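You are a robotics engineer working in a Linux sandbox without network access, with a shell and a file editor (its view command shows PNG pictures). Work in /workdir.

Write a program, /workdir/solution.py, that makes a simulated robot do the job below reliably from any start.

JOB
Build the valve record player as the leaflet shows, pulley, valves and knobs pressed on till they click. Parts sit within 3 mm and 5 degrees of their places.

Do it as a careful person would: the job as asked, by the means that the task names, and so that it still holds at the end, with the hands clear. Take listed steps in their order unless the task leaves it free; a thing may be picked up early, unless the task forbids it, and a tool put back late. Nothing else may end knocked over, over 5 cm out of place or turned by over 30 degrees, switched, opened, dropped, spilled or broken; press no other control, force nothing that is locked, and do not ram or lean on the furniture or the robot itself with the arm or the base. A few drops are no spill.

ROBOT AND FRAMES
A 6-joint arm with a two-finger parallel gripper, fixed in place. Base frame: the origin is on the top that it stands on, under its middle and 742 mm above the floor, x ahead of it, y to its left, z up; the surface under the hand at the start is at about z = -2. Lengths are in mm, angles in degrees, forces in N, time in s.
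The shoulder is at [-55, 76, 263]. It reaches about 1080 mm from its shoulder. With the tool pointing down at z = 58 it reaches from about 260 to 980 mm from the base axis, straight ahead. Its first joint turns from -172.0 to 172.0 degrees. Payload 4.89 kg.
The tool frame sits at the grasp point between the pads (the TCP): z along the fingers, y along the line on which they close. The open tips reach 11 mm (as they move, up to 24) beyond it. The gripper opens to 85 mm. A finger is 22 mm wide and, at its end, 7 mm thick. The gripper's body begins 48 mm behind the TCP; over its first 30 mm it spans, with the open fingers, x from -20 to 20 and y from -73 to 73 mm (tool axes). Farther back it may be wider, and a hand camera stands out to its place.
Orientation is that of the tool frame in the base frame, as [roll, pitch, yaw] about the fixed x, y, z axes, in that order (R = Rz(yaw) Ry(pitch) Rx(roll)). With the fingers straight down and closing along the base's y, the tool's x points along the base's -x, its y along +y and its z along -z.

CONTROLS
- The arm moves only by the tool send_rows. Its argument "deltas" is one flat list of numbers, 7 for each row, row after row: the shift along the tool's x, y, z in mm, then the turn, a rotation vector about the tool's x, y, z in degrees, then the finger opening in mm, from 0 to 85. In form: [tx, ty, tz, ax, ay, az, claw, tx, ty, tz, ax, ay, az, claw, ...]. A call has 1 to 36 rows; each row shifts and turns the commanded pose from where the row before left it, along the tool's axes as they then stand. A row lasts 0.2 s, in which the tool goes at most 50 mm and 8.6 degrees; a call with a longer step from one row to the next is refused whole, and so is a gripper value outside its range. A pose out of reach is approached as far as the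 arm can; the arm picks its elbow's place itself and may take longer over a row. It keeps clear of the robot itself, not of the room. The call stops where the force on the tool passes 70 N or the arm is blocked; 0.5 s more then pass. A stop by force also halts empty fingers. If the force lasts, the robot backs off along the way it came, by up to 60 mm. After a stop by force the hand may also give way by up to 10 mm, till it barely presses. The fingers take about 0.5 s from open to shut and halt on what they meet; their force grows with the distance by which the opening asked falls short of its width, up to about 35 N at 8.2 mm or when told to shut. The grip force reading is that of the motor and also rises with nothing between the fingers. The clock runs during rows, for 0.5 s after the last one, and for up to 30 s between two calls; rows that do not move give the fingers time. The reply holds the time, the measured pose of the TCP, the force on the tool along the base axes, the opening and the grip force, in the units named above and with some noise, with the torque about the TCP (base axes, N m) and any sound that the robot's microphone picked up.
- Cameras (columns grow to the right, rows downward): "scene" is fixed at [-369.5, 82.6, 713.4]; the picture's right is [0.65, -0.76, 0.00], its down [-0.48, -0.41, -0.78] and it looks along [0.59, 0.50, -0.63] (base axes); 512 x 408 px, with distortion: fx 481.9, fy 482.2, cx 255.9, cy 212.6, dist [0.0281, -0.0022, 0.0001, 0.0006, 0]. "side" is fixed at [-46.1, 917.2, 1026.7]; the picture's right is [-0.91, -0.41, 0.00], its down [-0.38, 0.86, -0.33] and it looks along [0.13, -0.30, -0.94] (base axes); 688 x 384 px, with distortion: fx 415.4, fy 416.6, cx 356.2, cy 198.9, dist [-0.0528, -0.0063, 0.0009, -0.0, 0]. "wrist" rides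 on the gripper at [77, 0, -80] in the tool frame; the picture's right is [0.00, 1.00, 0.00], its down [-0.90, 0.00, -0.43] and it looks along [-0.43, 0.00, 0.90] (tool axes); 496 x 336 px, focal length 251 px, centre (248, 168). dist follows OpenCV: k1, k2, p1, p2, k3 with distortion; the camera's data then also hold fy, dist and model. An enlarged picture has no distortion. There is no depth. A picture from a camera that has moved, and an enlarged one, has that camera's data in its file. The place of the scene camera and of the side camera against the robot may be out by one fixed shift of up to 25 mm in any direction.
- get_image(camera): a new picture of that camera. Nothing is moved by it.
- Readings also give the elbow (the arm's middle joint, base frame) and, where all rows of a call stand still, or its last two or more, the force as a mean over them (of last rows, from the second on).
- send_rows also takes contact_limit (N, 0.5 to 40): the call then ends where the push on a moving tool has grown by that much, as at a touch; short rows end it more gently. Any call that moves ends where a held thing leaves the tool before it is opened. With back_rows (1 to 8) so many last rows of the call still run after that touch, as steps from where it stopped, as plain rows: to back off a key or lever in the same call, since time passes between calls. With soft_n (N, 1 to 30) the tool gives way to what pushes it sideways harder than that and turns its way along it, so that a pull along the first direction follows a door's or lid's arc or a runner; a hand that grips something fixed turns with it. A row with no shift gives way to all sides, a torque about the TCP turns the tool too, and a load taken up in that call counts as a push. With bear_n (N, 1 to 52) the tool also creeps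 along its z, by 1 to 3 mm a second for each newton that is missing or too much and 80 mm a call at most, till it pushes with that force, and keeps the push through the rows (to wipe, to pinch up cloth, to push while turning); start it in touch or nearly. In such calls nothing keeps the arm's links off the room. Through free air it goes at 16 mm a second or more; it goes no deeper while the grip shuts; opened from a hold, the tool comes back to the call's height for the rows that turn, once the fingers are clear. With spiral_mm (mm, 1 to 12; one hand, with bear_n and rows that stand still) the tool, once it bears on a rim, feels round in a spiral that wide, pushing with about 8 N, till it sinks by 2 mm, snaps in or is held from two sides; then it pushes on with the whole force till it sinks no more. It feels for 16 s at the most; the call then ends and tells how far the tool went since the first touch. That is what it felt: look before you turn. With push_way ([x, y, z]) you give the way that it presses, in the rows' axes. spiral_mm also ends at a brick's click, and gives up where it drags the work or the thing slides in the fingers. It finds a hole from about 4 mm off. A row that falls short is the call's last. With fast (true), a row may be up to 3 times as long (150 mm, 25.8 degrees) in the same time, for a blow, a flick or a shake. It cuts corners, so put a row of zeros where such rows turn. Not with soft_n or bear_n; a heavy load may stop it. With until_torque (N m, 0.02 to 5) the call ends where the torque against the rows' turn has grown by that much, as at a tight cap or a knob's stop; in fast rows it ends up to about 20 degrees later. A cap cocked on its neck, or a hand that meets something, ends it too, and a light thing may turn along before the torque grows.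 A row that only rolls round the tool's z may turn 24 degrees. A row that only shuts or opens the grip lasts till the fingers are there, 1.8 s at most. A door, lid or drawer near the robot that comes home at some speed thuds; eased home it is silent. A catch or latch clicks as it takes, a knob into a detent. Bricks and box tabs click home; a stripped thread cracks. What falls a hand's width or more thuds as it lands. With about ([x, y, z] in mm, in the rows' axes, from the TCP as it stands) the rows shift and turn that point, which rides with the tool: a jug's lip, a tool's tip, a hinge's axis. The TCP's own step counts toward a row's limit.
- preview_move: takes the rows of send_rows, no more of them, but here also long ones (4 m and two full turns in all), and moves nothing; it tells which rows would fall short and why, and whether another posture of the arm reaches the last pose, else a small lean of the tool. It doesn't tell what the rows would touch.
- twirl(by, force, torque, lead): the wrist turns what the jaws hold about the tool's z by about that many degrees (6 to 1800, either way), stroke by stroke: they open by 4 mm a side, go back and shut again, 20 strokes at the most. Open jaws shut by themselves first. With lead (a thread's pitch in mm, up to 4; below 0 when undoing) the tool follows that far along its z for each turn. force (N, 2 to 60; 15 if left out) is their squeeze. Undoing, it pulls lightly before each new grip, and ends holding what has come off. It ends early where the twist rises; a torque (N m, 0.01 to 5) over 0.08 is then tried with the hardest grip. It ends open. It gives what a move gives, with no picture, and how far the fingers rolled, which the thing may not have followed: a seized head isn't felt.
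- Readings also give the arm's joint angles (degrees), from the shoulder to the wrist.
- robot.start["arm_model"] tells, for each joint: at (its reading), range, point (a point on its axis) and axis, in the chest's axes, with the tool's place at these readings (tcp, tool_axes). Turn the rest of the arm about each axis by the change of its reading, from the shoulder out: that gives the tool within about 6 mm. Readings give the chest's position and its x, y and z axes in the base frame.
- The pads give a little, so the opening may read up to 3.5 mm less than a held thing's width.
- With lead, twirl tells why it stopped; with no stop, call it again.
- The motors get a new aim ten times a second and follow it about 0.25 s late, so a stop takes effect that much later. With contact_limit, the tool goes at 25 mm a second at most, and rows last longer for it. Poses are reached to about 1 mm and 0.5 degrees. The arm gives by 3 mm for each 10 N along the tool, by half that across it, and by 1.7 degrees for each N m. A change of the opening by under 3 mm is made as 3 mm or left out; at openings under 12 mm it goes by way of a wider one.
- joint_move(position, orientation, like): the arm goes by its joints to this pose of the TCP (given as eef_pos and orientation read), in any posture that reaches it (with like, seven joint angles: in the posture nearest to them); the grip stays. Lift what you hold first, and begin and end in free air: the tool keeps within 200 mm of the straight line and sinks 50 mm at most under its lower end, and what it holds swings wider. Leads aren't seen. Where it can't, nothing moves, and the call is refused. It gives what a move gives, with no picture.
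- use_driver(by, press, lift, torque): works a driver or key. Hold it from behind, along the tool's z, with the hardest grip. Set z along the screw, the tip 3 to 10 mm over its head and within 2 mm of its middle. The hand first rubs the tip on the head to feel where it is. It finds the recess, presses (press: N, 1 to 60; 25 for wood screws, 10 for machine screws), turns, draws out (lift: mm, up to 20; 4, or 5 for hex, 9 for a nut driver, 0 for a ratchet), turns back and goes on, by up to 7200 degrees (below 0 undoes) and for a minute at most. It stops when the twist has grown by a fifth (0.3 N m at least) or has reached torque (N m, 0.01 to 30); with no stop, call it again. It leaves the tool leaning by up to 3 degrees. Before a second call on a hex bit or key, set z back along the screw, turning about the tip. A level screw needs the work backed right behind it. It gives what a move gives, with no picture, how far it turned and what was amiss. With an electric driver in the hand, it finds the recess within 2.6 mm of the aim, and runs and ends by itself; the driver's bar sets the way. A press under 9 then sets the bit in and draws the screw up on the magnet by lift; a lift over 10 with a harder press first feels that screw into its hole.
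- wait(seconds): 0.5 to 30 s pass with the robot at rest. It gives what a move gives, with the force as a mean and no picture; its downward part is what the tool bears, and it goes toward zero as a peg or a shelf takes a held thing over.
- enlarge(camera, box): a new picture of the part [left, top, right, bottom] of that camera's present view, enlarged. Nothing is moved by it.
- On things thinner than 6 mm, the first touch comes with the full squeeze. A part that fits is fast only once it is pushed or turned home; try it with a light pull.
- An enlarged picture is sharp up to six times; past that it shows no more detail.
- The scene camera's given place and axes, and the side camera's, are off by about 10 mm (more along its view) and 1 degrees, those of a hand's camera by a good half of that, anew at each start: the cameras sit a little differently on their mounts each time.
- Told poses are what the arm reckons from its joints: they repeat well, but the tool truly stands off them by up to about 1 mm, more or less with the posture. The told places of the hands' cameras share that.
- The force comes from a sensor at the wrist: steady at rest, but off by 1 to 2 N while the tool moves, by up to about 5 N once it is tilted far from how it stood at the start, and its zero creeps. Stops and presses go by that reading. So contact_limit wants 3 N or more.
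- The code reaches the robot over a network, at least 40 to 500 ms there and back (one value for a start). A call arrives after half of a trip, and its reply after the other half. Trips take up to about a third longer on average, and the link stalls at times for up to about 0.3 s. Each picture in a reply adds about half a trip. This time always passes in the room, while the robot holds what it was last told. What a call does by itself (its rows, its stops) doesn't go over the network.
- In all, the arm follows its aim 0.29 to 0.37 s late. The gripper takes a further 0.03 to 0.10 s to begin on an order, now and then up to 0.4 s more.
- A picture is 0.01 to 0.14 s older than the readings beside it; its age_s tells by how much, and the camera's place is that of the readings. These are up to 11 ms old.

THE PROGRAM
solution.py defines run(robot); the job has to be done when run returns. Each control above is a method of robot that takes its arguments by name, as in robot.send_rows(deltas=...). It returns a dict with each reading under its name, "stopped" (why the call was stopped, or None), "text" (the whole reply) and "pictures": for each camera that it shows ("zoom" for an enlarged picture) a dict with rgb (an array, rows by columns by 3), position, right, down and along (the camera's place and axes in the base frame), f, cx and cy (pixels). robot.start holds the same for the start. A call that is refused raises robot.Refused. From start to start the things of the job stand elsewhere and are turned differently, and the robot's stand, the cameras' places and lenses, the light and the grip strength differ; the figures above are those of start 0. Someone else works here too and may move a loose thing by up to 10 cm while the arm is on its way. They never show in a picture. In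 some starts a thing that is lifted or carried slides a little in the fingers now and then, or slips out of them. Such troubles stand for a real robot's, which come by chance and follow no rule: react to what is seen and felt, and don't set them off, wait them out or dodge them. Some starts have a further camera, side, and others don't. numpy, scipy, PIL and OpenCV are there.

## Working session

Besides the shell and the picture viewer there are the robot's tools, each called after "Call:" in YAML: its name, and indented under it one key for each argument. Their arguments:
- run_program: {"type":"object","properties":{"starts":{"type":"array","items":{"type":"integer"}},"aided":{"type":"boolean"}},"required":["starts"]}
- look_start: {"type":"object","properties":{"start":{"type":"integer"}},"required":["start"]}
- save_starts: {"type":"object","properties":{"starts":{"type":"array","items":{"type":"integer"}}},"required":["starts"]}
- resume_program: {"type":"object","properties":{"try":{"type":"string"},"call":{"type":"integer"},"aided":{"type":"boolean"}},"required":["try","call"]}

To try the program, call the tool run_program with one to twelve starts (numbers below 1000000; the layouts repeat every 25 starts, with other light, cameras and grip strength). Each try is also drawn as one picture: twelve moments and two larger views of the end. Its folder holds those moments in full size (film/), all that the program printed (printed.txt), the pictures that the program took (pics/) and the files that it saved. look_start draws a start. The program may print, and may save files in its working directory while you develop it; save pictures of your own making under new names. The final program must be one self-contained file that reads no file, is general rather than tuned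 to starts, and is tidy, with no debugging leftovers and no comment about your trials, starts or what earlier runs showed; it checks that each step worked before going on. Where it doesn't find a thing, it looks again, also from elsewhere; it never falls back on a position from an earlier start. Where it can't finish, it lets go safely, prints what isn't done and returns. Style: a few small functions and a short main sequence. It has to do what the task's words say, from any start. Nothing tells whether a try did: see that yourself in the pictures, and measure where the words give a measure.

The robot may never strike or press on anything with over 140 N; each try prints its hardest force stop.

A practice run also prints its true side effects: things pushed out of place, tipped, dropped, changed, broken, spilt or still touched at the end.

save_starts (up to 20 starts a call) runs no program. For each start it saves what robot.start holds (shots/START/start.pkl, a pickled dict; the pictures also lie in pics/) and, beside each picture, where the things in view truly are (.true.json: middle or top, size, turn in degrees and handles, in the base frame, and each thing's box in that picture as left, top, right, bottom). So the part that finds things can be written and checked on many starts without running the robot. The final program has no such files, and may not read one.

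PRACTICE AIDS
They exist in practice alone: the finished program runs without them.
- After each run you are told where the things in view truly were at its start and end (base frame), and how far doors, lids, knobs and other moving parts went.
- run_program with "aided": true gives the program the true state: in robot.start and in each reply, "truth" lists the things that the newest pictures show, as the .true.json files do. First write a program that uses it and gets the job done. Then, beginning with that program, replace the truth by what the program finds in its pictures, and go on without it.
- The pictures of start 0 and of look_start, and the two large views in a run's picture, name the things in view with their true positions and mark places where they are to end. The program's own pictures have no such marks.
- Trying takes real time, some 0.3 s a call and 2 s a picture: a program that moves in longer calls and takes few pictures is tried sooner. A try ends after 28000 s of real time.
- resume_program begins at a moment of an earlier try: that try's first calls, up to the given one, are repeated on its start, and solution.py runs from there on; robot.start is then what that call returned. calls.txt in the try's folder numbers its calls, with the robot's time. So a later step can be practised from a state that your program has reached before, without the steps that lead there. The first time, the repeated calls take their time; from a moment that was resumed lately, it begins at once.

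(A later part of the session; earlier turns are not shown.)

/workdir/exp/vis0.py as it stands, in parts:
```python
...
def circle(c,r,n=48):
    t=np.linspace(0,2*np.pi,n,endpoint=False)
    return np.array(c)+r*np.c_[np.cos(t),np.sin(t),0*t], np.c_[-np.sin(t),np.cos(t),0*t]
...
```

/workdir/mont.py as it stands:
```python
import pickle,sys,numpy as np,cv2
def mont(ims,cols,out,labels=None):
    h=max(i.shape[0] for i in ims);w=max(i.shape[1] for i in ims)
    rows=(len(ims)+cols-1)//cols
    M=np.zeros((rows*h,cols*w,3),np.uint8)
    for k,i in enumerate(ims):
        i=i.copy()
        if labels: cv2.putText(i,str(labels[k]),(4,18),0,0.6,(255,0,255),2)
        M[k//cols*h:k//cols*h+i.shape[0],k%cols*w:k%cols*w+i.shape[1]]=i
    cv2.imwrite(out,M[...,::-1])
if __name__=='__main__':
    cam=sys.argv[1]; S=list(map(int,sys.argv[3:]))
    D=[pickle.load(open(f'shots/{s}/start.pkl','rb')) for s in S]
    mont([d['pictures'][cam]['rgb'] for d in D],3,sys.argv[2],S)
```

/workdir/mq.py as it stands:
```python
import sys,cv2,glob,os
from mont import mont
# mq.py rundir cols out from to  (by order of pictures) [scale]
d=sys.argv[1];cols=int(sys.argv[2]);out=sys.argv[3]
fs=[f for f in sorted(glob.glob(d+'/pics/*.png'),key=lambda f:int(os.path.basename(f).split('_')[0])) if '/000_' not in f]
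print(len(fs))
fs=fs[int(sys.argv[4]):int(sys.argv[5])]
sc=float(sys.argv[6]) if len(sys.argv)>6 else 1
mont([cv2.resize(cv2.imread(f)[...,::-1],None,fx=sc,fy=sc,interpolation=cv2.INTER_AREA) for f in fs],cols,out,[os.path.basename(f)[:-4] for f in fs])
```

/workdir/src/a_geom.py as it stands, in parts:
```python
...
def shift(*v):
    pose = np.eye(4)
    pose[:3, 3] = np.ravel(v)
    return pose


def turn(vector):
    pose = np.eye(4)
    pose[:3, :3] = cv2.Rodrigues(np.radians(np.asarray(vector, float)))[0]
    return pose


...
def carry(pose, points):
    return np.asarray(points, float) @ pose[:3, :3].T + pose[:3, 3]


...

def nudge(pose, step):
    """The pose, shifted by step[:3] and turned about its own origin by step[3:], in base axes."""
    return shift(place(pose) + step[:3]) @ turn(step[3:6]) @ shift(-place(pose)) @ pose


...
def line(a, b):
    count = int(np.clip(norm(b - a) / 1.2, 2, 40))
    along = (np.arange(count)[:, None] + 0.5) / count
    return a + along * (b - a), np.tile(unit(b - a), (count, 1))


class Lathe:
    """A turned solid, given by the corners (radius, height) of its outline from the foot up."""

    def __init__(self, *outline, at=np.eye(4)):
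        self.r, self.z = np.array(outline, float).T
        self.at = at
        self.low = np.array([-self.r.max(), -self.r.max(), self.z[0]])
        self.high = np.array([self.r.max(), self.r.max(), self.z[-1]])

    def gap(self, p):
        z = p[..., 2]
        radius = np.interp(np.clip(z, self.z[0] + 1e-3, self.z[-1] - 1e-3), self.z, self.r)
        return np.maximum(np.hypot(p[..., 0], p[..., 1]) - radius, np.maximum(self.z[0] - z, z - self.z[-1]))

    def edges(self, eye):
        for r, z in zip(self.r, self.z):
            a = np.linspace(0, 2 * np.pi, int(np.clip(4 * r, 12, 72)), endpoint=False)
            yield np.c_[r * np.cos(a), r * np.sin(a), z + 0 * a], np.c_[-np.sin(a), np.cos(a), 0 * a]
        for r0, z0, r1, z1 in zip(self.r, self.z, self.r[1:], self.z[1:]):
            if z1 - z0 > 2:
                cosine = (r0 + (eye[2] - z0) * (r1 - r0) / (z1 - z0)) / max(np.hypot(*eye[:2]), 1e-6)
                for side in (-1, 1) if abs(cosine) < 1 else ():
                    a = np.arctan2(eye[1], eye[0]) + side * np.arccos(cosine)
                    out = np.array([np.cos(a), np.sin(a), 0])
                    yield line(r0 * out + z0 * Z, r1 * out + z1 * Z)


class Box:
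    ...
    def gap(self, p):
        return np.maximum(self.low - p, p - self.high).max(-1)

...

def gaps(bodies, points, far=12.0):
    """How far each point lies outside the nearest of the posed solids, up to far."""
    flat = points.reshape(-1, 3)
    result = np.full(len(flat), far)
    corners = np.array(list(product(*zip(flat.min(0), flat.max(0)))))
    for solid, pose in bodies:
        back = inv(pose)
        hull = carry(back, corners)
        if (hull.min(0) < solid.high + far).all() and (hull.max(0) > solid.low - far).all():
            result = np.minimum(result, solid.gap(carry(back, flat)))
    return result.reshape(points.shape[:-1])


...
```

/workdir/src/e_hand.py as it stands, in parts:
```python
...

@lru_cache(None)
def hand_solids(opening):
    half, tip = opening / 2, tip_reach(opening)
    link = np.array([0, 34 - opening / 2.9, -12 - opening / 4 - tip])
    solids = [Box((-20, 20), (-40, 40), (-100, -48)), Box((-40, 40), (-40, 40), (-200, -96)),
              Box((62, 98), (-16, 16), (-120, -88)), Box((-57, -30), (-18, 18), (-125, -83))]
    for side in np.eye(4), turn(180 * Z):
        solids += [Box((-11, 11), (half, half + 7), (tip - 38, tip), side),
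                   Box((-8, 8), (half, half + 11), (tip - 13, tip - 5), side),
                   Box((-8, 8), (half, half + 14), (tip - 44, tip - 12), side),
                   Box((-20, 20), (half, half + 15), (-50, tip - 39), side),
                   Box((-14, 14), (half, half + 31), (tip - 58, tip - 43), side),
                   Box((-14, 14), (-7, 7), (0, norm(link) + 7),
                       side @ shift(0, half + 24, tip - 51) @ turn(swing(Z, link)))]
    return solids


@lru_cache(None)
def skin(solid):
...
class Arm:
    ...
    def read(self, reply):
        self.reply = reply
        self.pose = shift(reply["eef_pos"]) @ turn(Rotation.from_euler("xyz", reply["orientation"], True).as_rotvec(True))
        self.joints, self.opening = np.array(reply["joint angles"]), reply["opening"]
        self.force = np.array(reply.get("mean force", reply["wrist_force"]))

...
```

View /workdir/v/a.png

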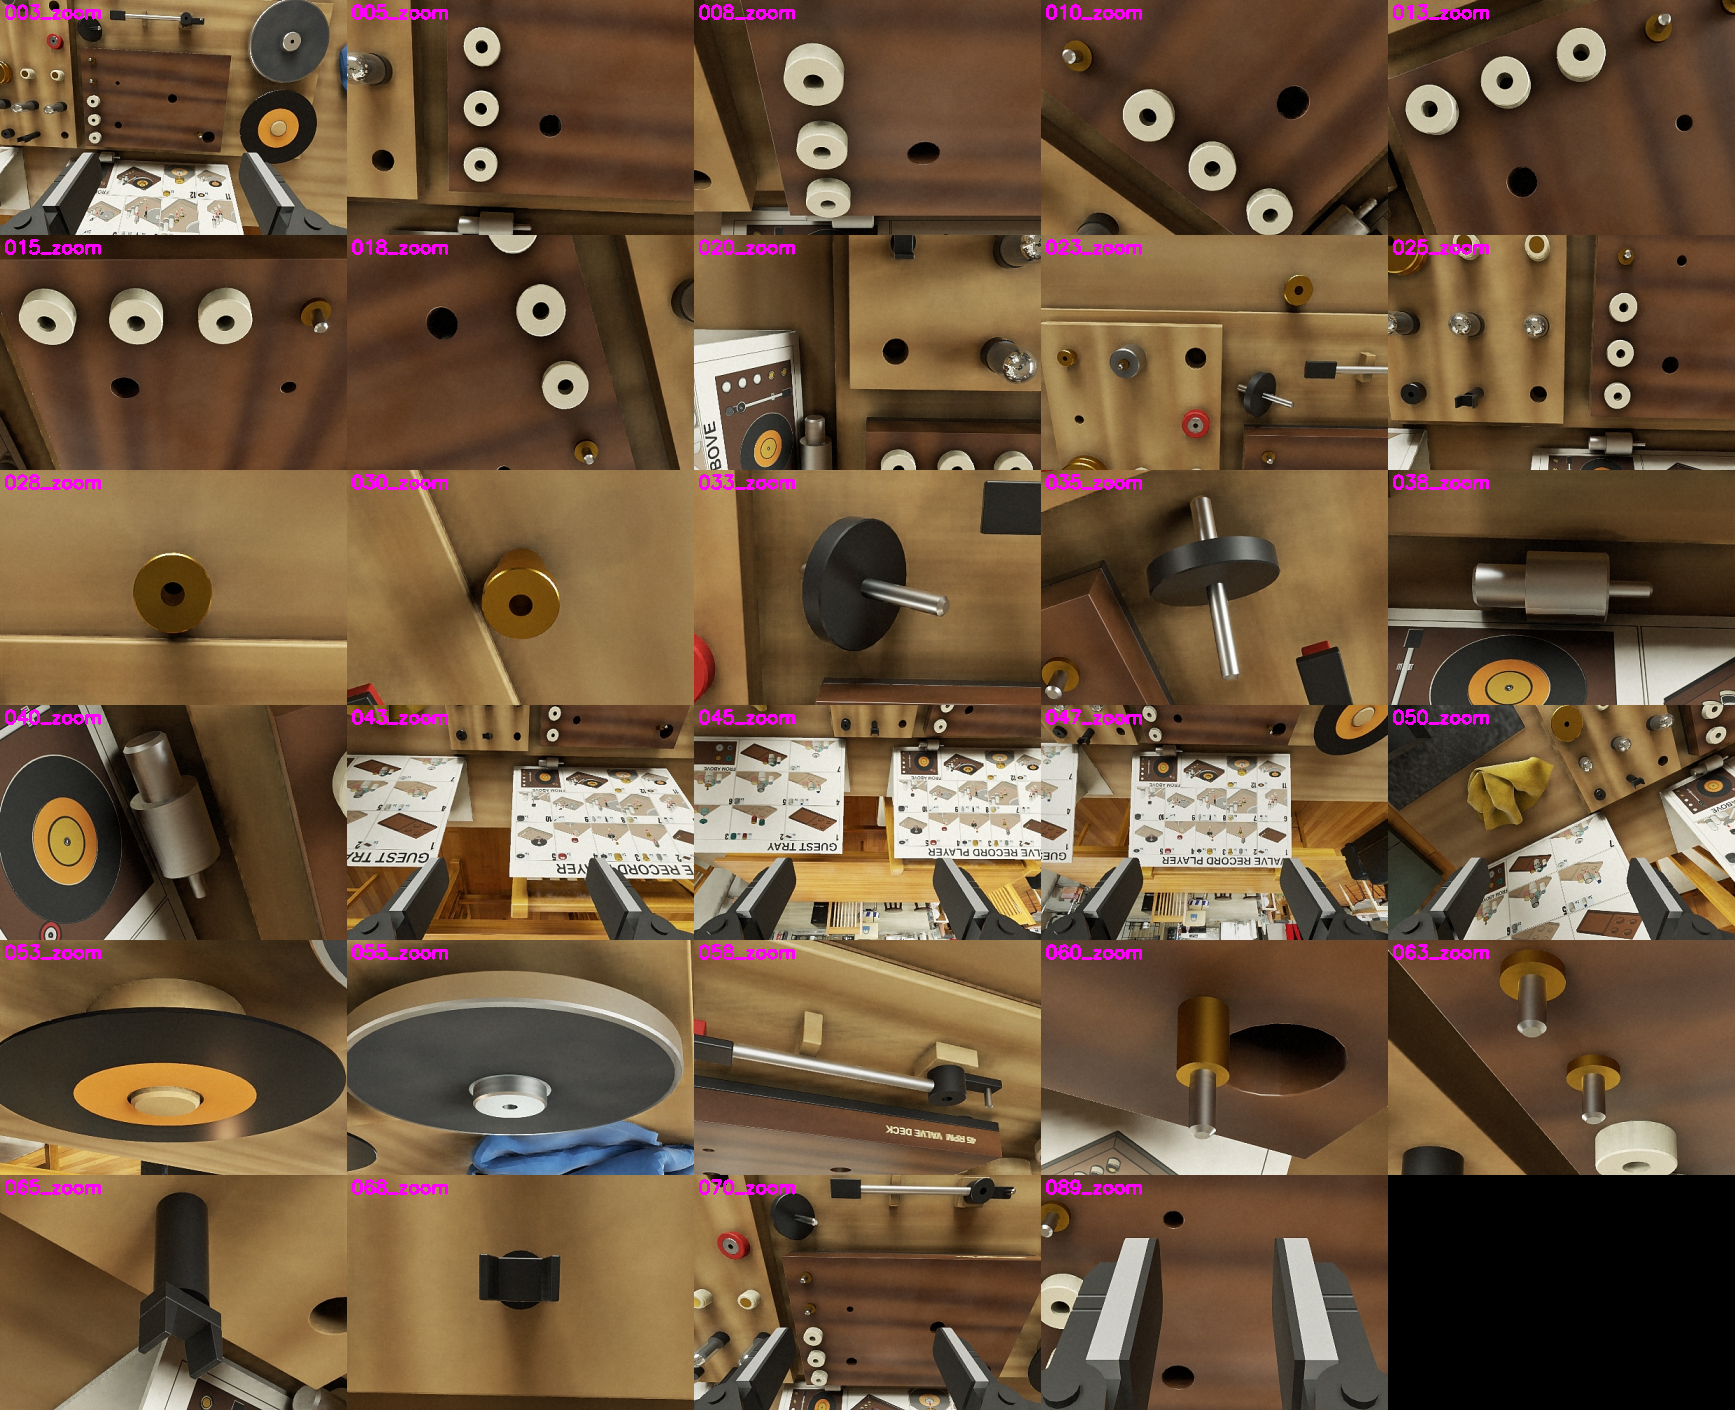

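```bash
cd /workdir && mkdir -p old && cp -r src old/src0 && mv t?.py old/ && python3 - <<'EOF'
import re
p='src/a_geom.py'; s=open(p).read()
s=s.replace('''def nudge(pose, step):''','''def raised(pose, by):
    return shift(0, 0, by) @ pose


def nudge(pose, step):''')
s=s.replace("np.clip(norm(b - a) / 1.2, 2, 40)","np.clip(norm(b - a) / 1.2, 2, 200)")
s=s.replace("np.clip(4 * r, 12, 72)","np.clip(4 * r, 12, 160)")
s=s.replace('''def gaps(bodies''','''@lru_cache(None)
def skin(*solids):
    """Points all over the solids' surfaces."""
    found = []
    for solid in solids:
        if isinstance(solid, Box):
            counts = np.minimum((solid.high - solid.low) // 4 + 2, 8).astype(int)
            points = np.array(list(product(*map(np.linspace, solid.low, solid.high, counts))))
            points = points[solid.gap(points) > -0.01]
        else:
            between = np.arange(solid.z[0] + 4.1, solid.z[-1], 8)
            rings = zip(np.r_[solid.r, np.interp(between, solid.z, solid.r)], np.r_[solid.z, between])
            points = np.concatenate([circle(r, z)[0][::3] for r, z in rings])
        found.append(carry(solid.at, points))
    return np.concatenate(found)


def gaps(bodies''')
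s=s.replace('''            a = np.linspace(0, 2 * np.pi, int(np.clip(4 * r, 12, 160)), endpoint=False)
            yield np.c_[r * np.cos(a), r * np.sin(a), z + 0 * a], np.c_[-np.sin(a), np.cos(a), 0 * a]
''','''            yield circle(r, z)
''')
s=s.replace('''class Lathe:''','''def circle(radius, height):
    a = np.linspace(0, 2 * np.pi, int(np.clip(4 * radius, 12, 160)), endpoint=False)
    return np.c_[radius * np.cos(a), radius * np.sin(a), height + 0 * a], np.c_[-np.sin(a), np.cos(a), 0 * a]


class Lathe:''')
open(p,'w').write(s)
EOF
cat > src/b_kit.py <<'EOF'


# ---------------------------------------------------------------- the kit
# Its frame: origin under the plinth's main bore, x towards the tray, y towards the leaflet.

OAK, WALNUT, ORANGE, BLACK, SLATE = (150, 110, 62), (85, 48, 34), (215, 135, 50), (32, 28, 26), (72, 68, 66)


def ring(radius, *at):
    return Lathe((radius, 0), at=shift(at))


MAIN_AT, MOTOR_AT, STUD_AT, PILLAR_AT, REST_AT = (0, 0), (-88.4, 86.1), (-65.7, 77.9), (121.6, 67.3), (121.6, -27.7)
SOCKETS_AT = [(173.6, y) for y in (98.4, 56.4, 14.4)]
SHAFTS_AT = [(173.6, y) for y in (-29.6, -71.6)]

PLINTH = Box((-120.5, 199.5), (-97.5, 122.5), (0, 47))
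POSTS = [Lathe((5, 0), (5, 14), (2.5, 14), (2.5, 25), (1.5, 26), at=shift(*STUD_AT, 47)),
         *(Lathe((12.6, 0), (12.6, 9), (4.2, 10), at=shift(*at, 47)) for at in SOCKETS_AT),
         *(Lathe((7, 0), (7, 2.8), (3, 2.8), (3, 13.5), (1.9, 14.6), at=shift(*at, 47)) for at in SHAFTS_AT)]
FITTINGS = POSTS + [ring(10.25, *MAIN_AT, 47), ring(14.3, *MOTOR_AT, 47), ring(8.2, *PILLAR_AT, 47),
                    ring(4.2, *REST_AT, 47)]
GROUND = [Box((-900, 900), (-900, 900), (-60, -2)), Box((-353, 430), (-223, 146.3), (-2, 7)),
          Box((228.3, 415.6), (-209, 134.7), (0, 35)), PLINTH]
STANDS = [Lathe((45, 7), (45, 15), (30, 15), (30, 47), (17.6, 47), (17.6, 51), (15.5, 53), at=shift(-245.2, 56, 0)),
          Lathe((50, 7), (50, 23), at=shift(-245, -131.7, 0)),
          Box((-36, -5), (-182, -152), (7, 19)), Box((65, 75), (-182, -152), (7, 26))]
LEAFLETS = [Box((-155, 264), (0, 150), (0, 305), at=shift(0, 174, -2) @ turn(-30 * X)),
            Box((390, 820), (0, 150), (0, 310), at=shift(0, 148, -2) @ turn(-29 * X))]
FIXTURES = GROUND + POSTS + STANDS + LEAFLETS


@dataclass(eq=False)
class Part:
    name: str
    solids: list
    holds: list             # stretches of its axis that the fingers may take: from, to, width
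    home: np.ndarray        # its pose as packed
    seat: np.ndarray        # its pose in the finished player
    depth: float            # the way from meeting its seat to being home
    carrier: object = None  # the part that it sits on
    clicks: bool = False
    period: int = 15        # turned about its axis by a multiple of this, it sits as well


MOTOR = Part("drive motor", [Lathe((13, 0), (14, 1), (14, 32.7), (13, 33.7), (5, 33.7), (5, 37.7), (2, 37.7), (2, 48),
                                   (1, 49))],
             [(1, 33, 28)], shift(320, -177.4, 35), shift(*MOTOR_AT, 23), 24)
BEARING = Part("main bearing", [Lathe((4.3, 0), (9, 0), (10, 1), (10, 22), (14, 22), (14, 29.3), (13.3, 30), (4.3, 30))],
               [(22, 29.5, 28), (1, 21, 20)], shift(255, -177.4, 13), shift(*MAIN_AT, 25), 22)
PULLEY = Part("motor pulley", [Lathe((2.2, 0), (7.2, 0), (8, 0.8), (8, 11.2), (7.2, 12), (2.2, 12))],
              [(0.5, 11.5, 16)], shift(385, -177.4, 35), shift(*MOTOR_AT, 61), 11, MOTOR, clicks=True)
HUB = Part("spindle hub", [Lathe((2.7, 0), (4, 1.3), (4, 26), (25, 26), (25, 34.3), (24.3, 35), (3.6, 35), (3.6, 69.5),
                                 (2.1, 71))],
           [(36, 69.5, 7), (26, 34.5, 50), (1, 25, 8)], shift(385, -107.4, 9), shift(*MAIN_AT, 29), 26, BEARING)
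IDLER = Part("idler wheel", [Lathe((2.7, 0), (14, 0), (15, 1), (15, 11), (14, 12), (8.8, 12), (2.7, 12))],
             [(0.5, 11.5, 30)], shift(255, -107.4, 35), shift(*STUD_AT, 61), 12)
PLATTER = Part("platter", [Lathe((84, 0), (85, 1), (85, 11), (82, 12.6), (18.8, 12.6), (18.8, 19.6), (17.5, 21),
                                 (3.85, 21))],
               [(12.6, 20, 38)], shift(-245, -131.7, 23), shift(*MAIN_AT, 64), 36, HUB)
VALVES = [Part("radio valve", [Lathe((3, 0), (4, 1), (4, 8), (11, 8), (11, 22), (10.4, 22), (10.4, 52), (9, 57),
                                     (5, 60.7), (0.1, 62))],
               [(8, 22, 22), (23, 52, 21)], shift(x, 32.6, 27), shift(*at, 49), 8, clicks=True)
          for x, at in zip((255, 320, 385), SOCKETS_AT)]
KNOBS = [Part("control knob", [Lathe((3.2, 0), (11, 0), (11, 13.7), (9.5, 16), (7.1, 16))],
              [(0.5, 13.5, 22)], shift(x, -37.4, 35), shift(*at, 50), 12, clicks=True)
         for x, at in zip((255, 320), SHAFTS_AT)]
PILLAR = Part("arm pillar", [Lathe((6.5, 0), (8, 1.5), (8, 20), (13, 20), (13, 49), (12, 50), (3, 50), (3, 65.8),
                                   (1.8, 67))],
              [(20, 49, 26)], shift(255, 102.6, 15), shift(*PILLAR_AT, 27), 20)
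REST = Part("arm rest", [Lathe((3, 0), (4, 1), (4, 18), (7, 18), (7, 50)), Box((-9, 9), (-5, 5), (50, 54.3)),
                         Box((-9, -7), (-5, 5), (54.3, 64.5)), Box((7, 9), (-5, 5), (54.3, 64.5))],
            [(50, 64.5, 18), (19, 49, 14)], shift(320, 102.6, 17), shift(*REST_AT, 29), 18, period=180)
TONE_ARM = Part("tone arm", [Lathe((12, 0), (12, 17.2), (3.25, 17.2)), Box((-40, -11), (-5.6, 5.6), (0, 5.6)),
                             Lathe((2.3, 5.6), (2.3, 19), at=shift(-31.7, 0, 0)), Box((129, 160), (-7.9, 7.9), (9, 14)),
                             Lathe((3.9, 11), (3.9, 129), at=shift(0, 0, 10.8) @ turn(90 * Y))],
                [(0.5, 17, 24)], shift(-20.3, -167.3, 19), shift(*PILLAR_AT, 77) @ turn(-90 * Z), 17, PILLAR, period=360)
COUNTERWEIGHT = Part("counterweight", [Lathe((2.8, 0), (11, 0), (11, 12.5), (10.5, 13), (2.8, 13))],
                     [(0.5, 12.5, 22)], shift(385, 102.6, 35), TONE_ARM.seat @ shift(-31.7, 0, 5.6), 13.5, TONE_ARM)
RECORD = Part("record", [Lathe((19.3, 0), (87.5, 0), (87.5, 2), (46, 2), (19.3, 2))],
              [], shift(-245.2, 56, 47), shift(*MAIN_AT, 77), 8, PLATTER)
WEIGHT = Part("record weight", [Lathe((4, 0), (25.2, 0), (26, 0.8), (26, 19.1), (24.9, 20), (4, 20))],
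              [(1, 19, 52)], shift(385, -37.4, 35), shift(*MAIN_AT, 85), 15, PLATTER)
PARTS = [MOTOR, BEARING, PULLEY, HUB, IDLER, PLATTER, *VALVES, *KNOBS, REST, PILLAR, TONE_ARM, COUNTERWEIGHT,
         RECORD, WEIGHT]
EOF
python3 mq.py runs/006_start20 5 v/a.png 0 40 0.6
```

```text
51
```

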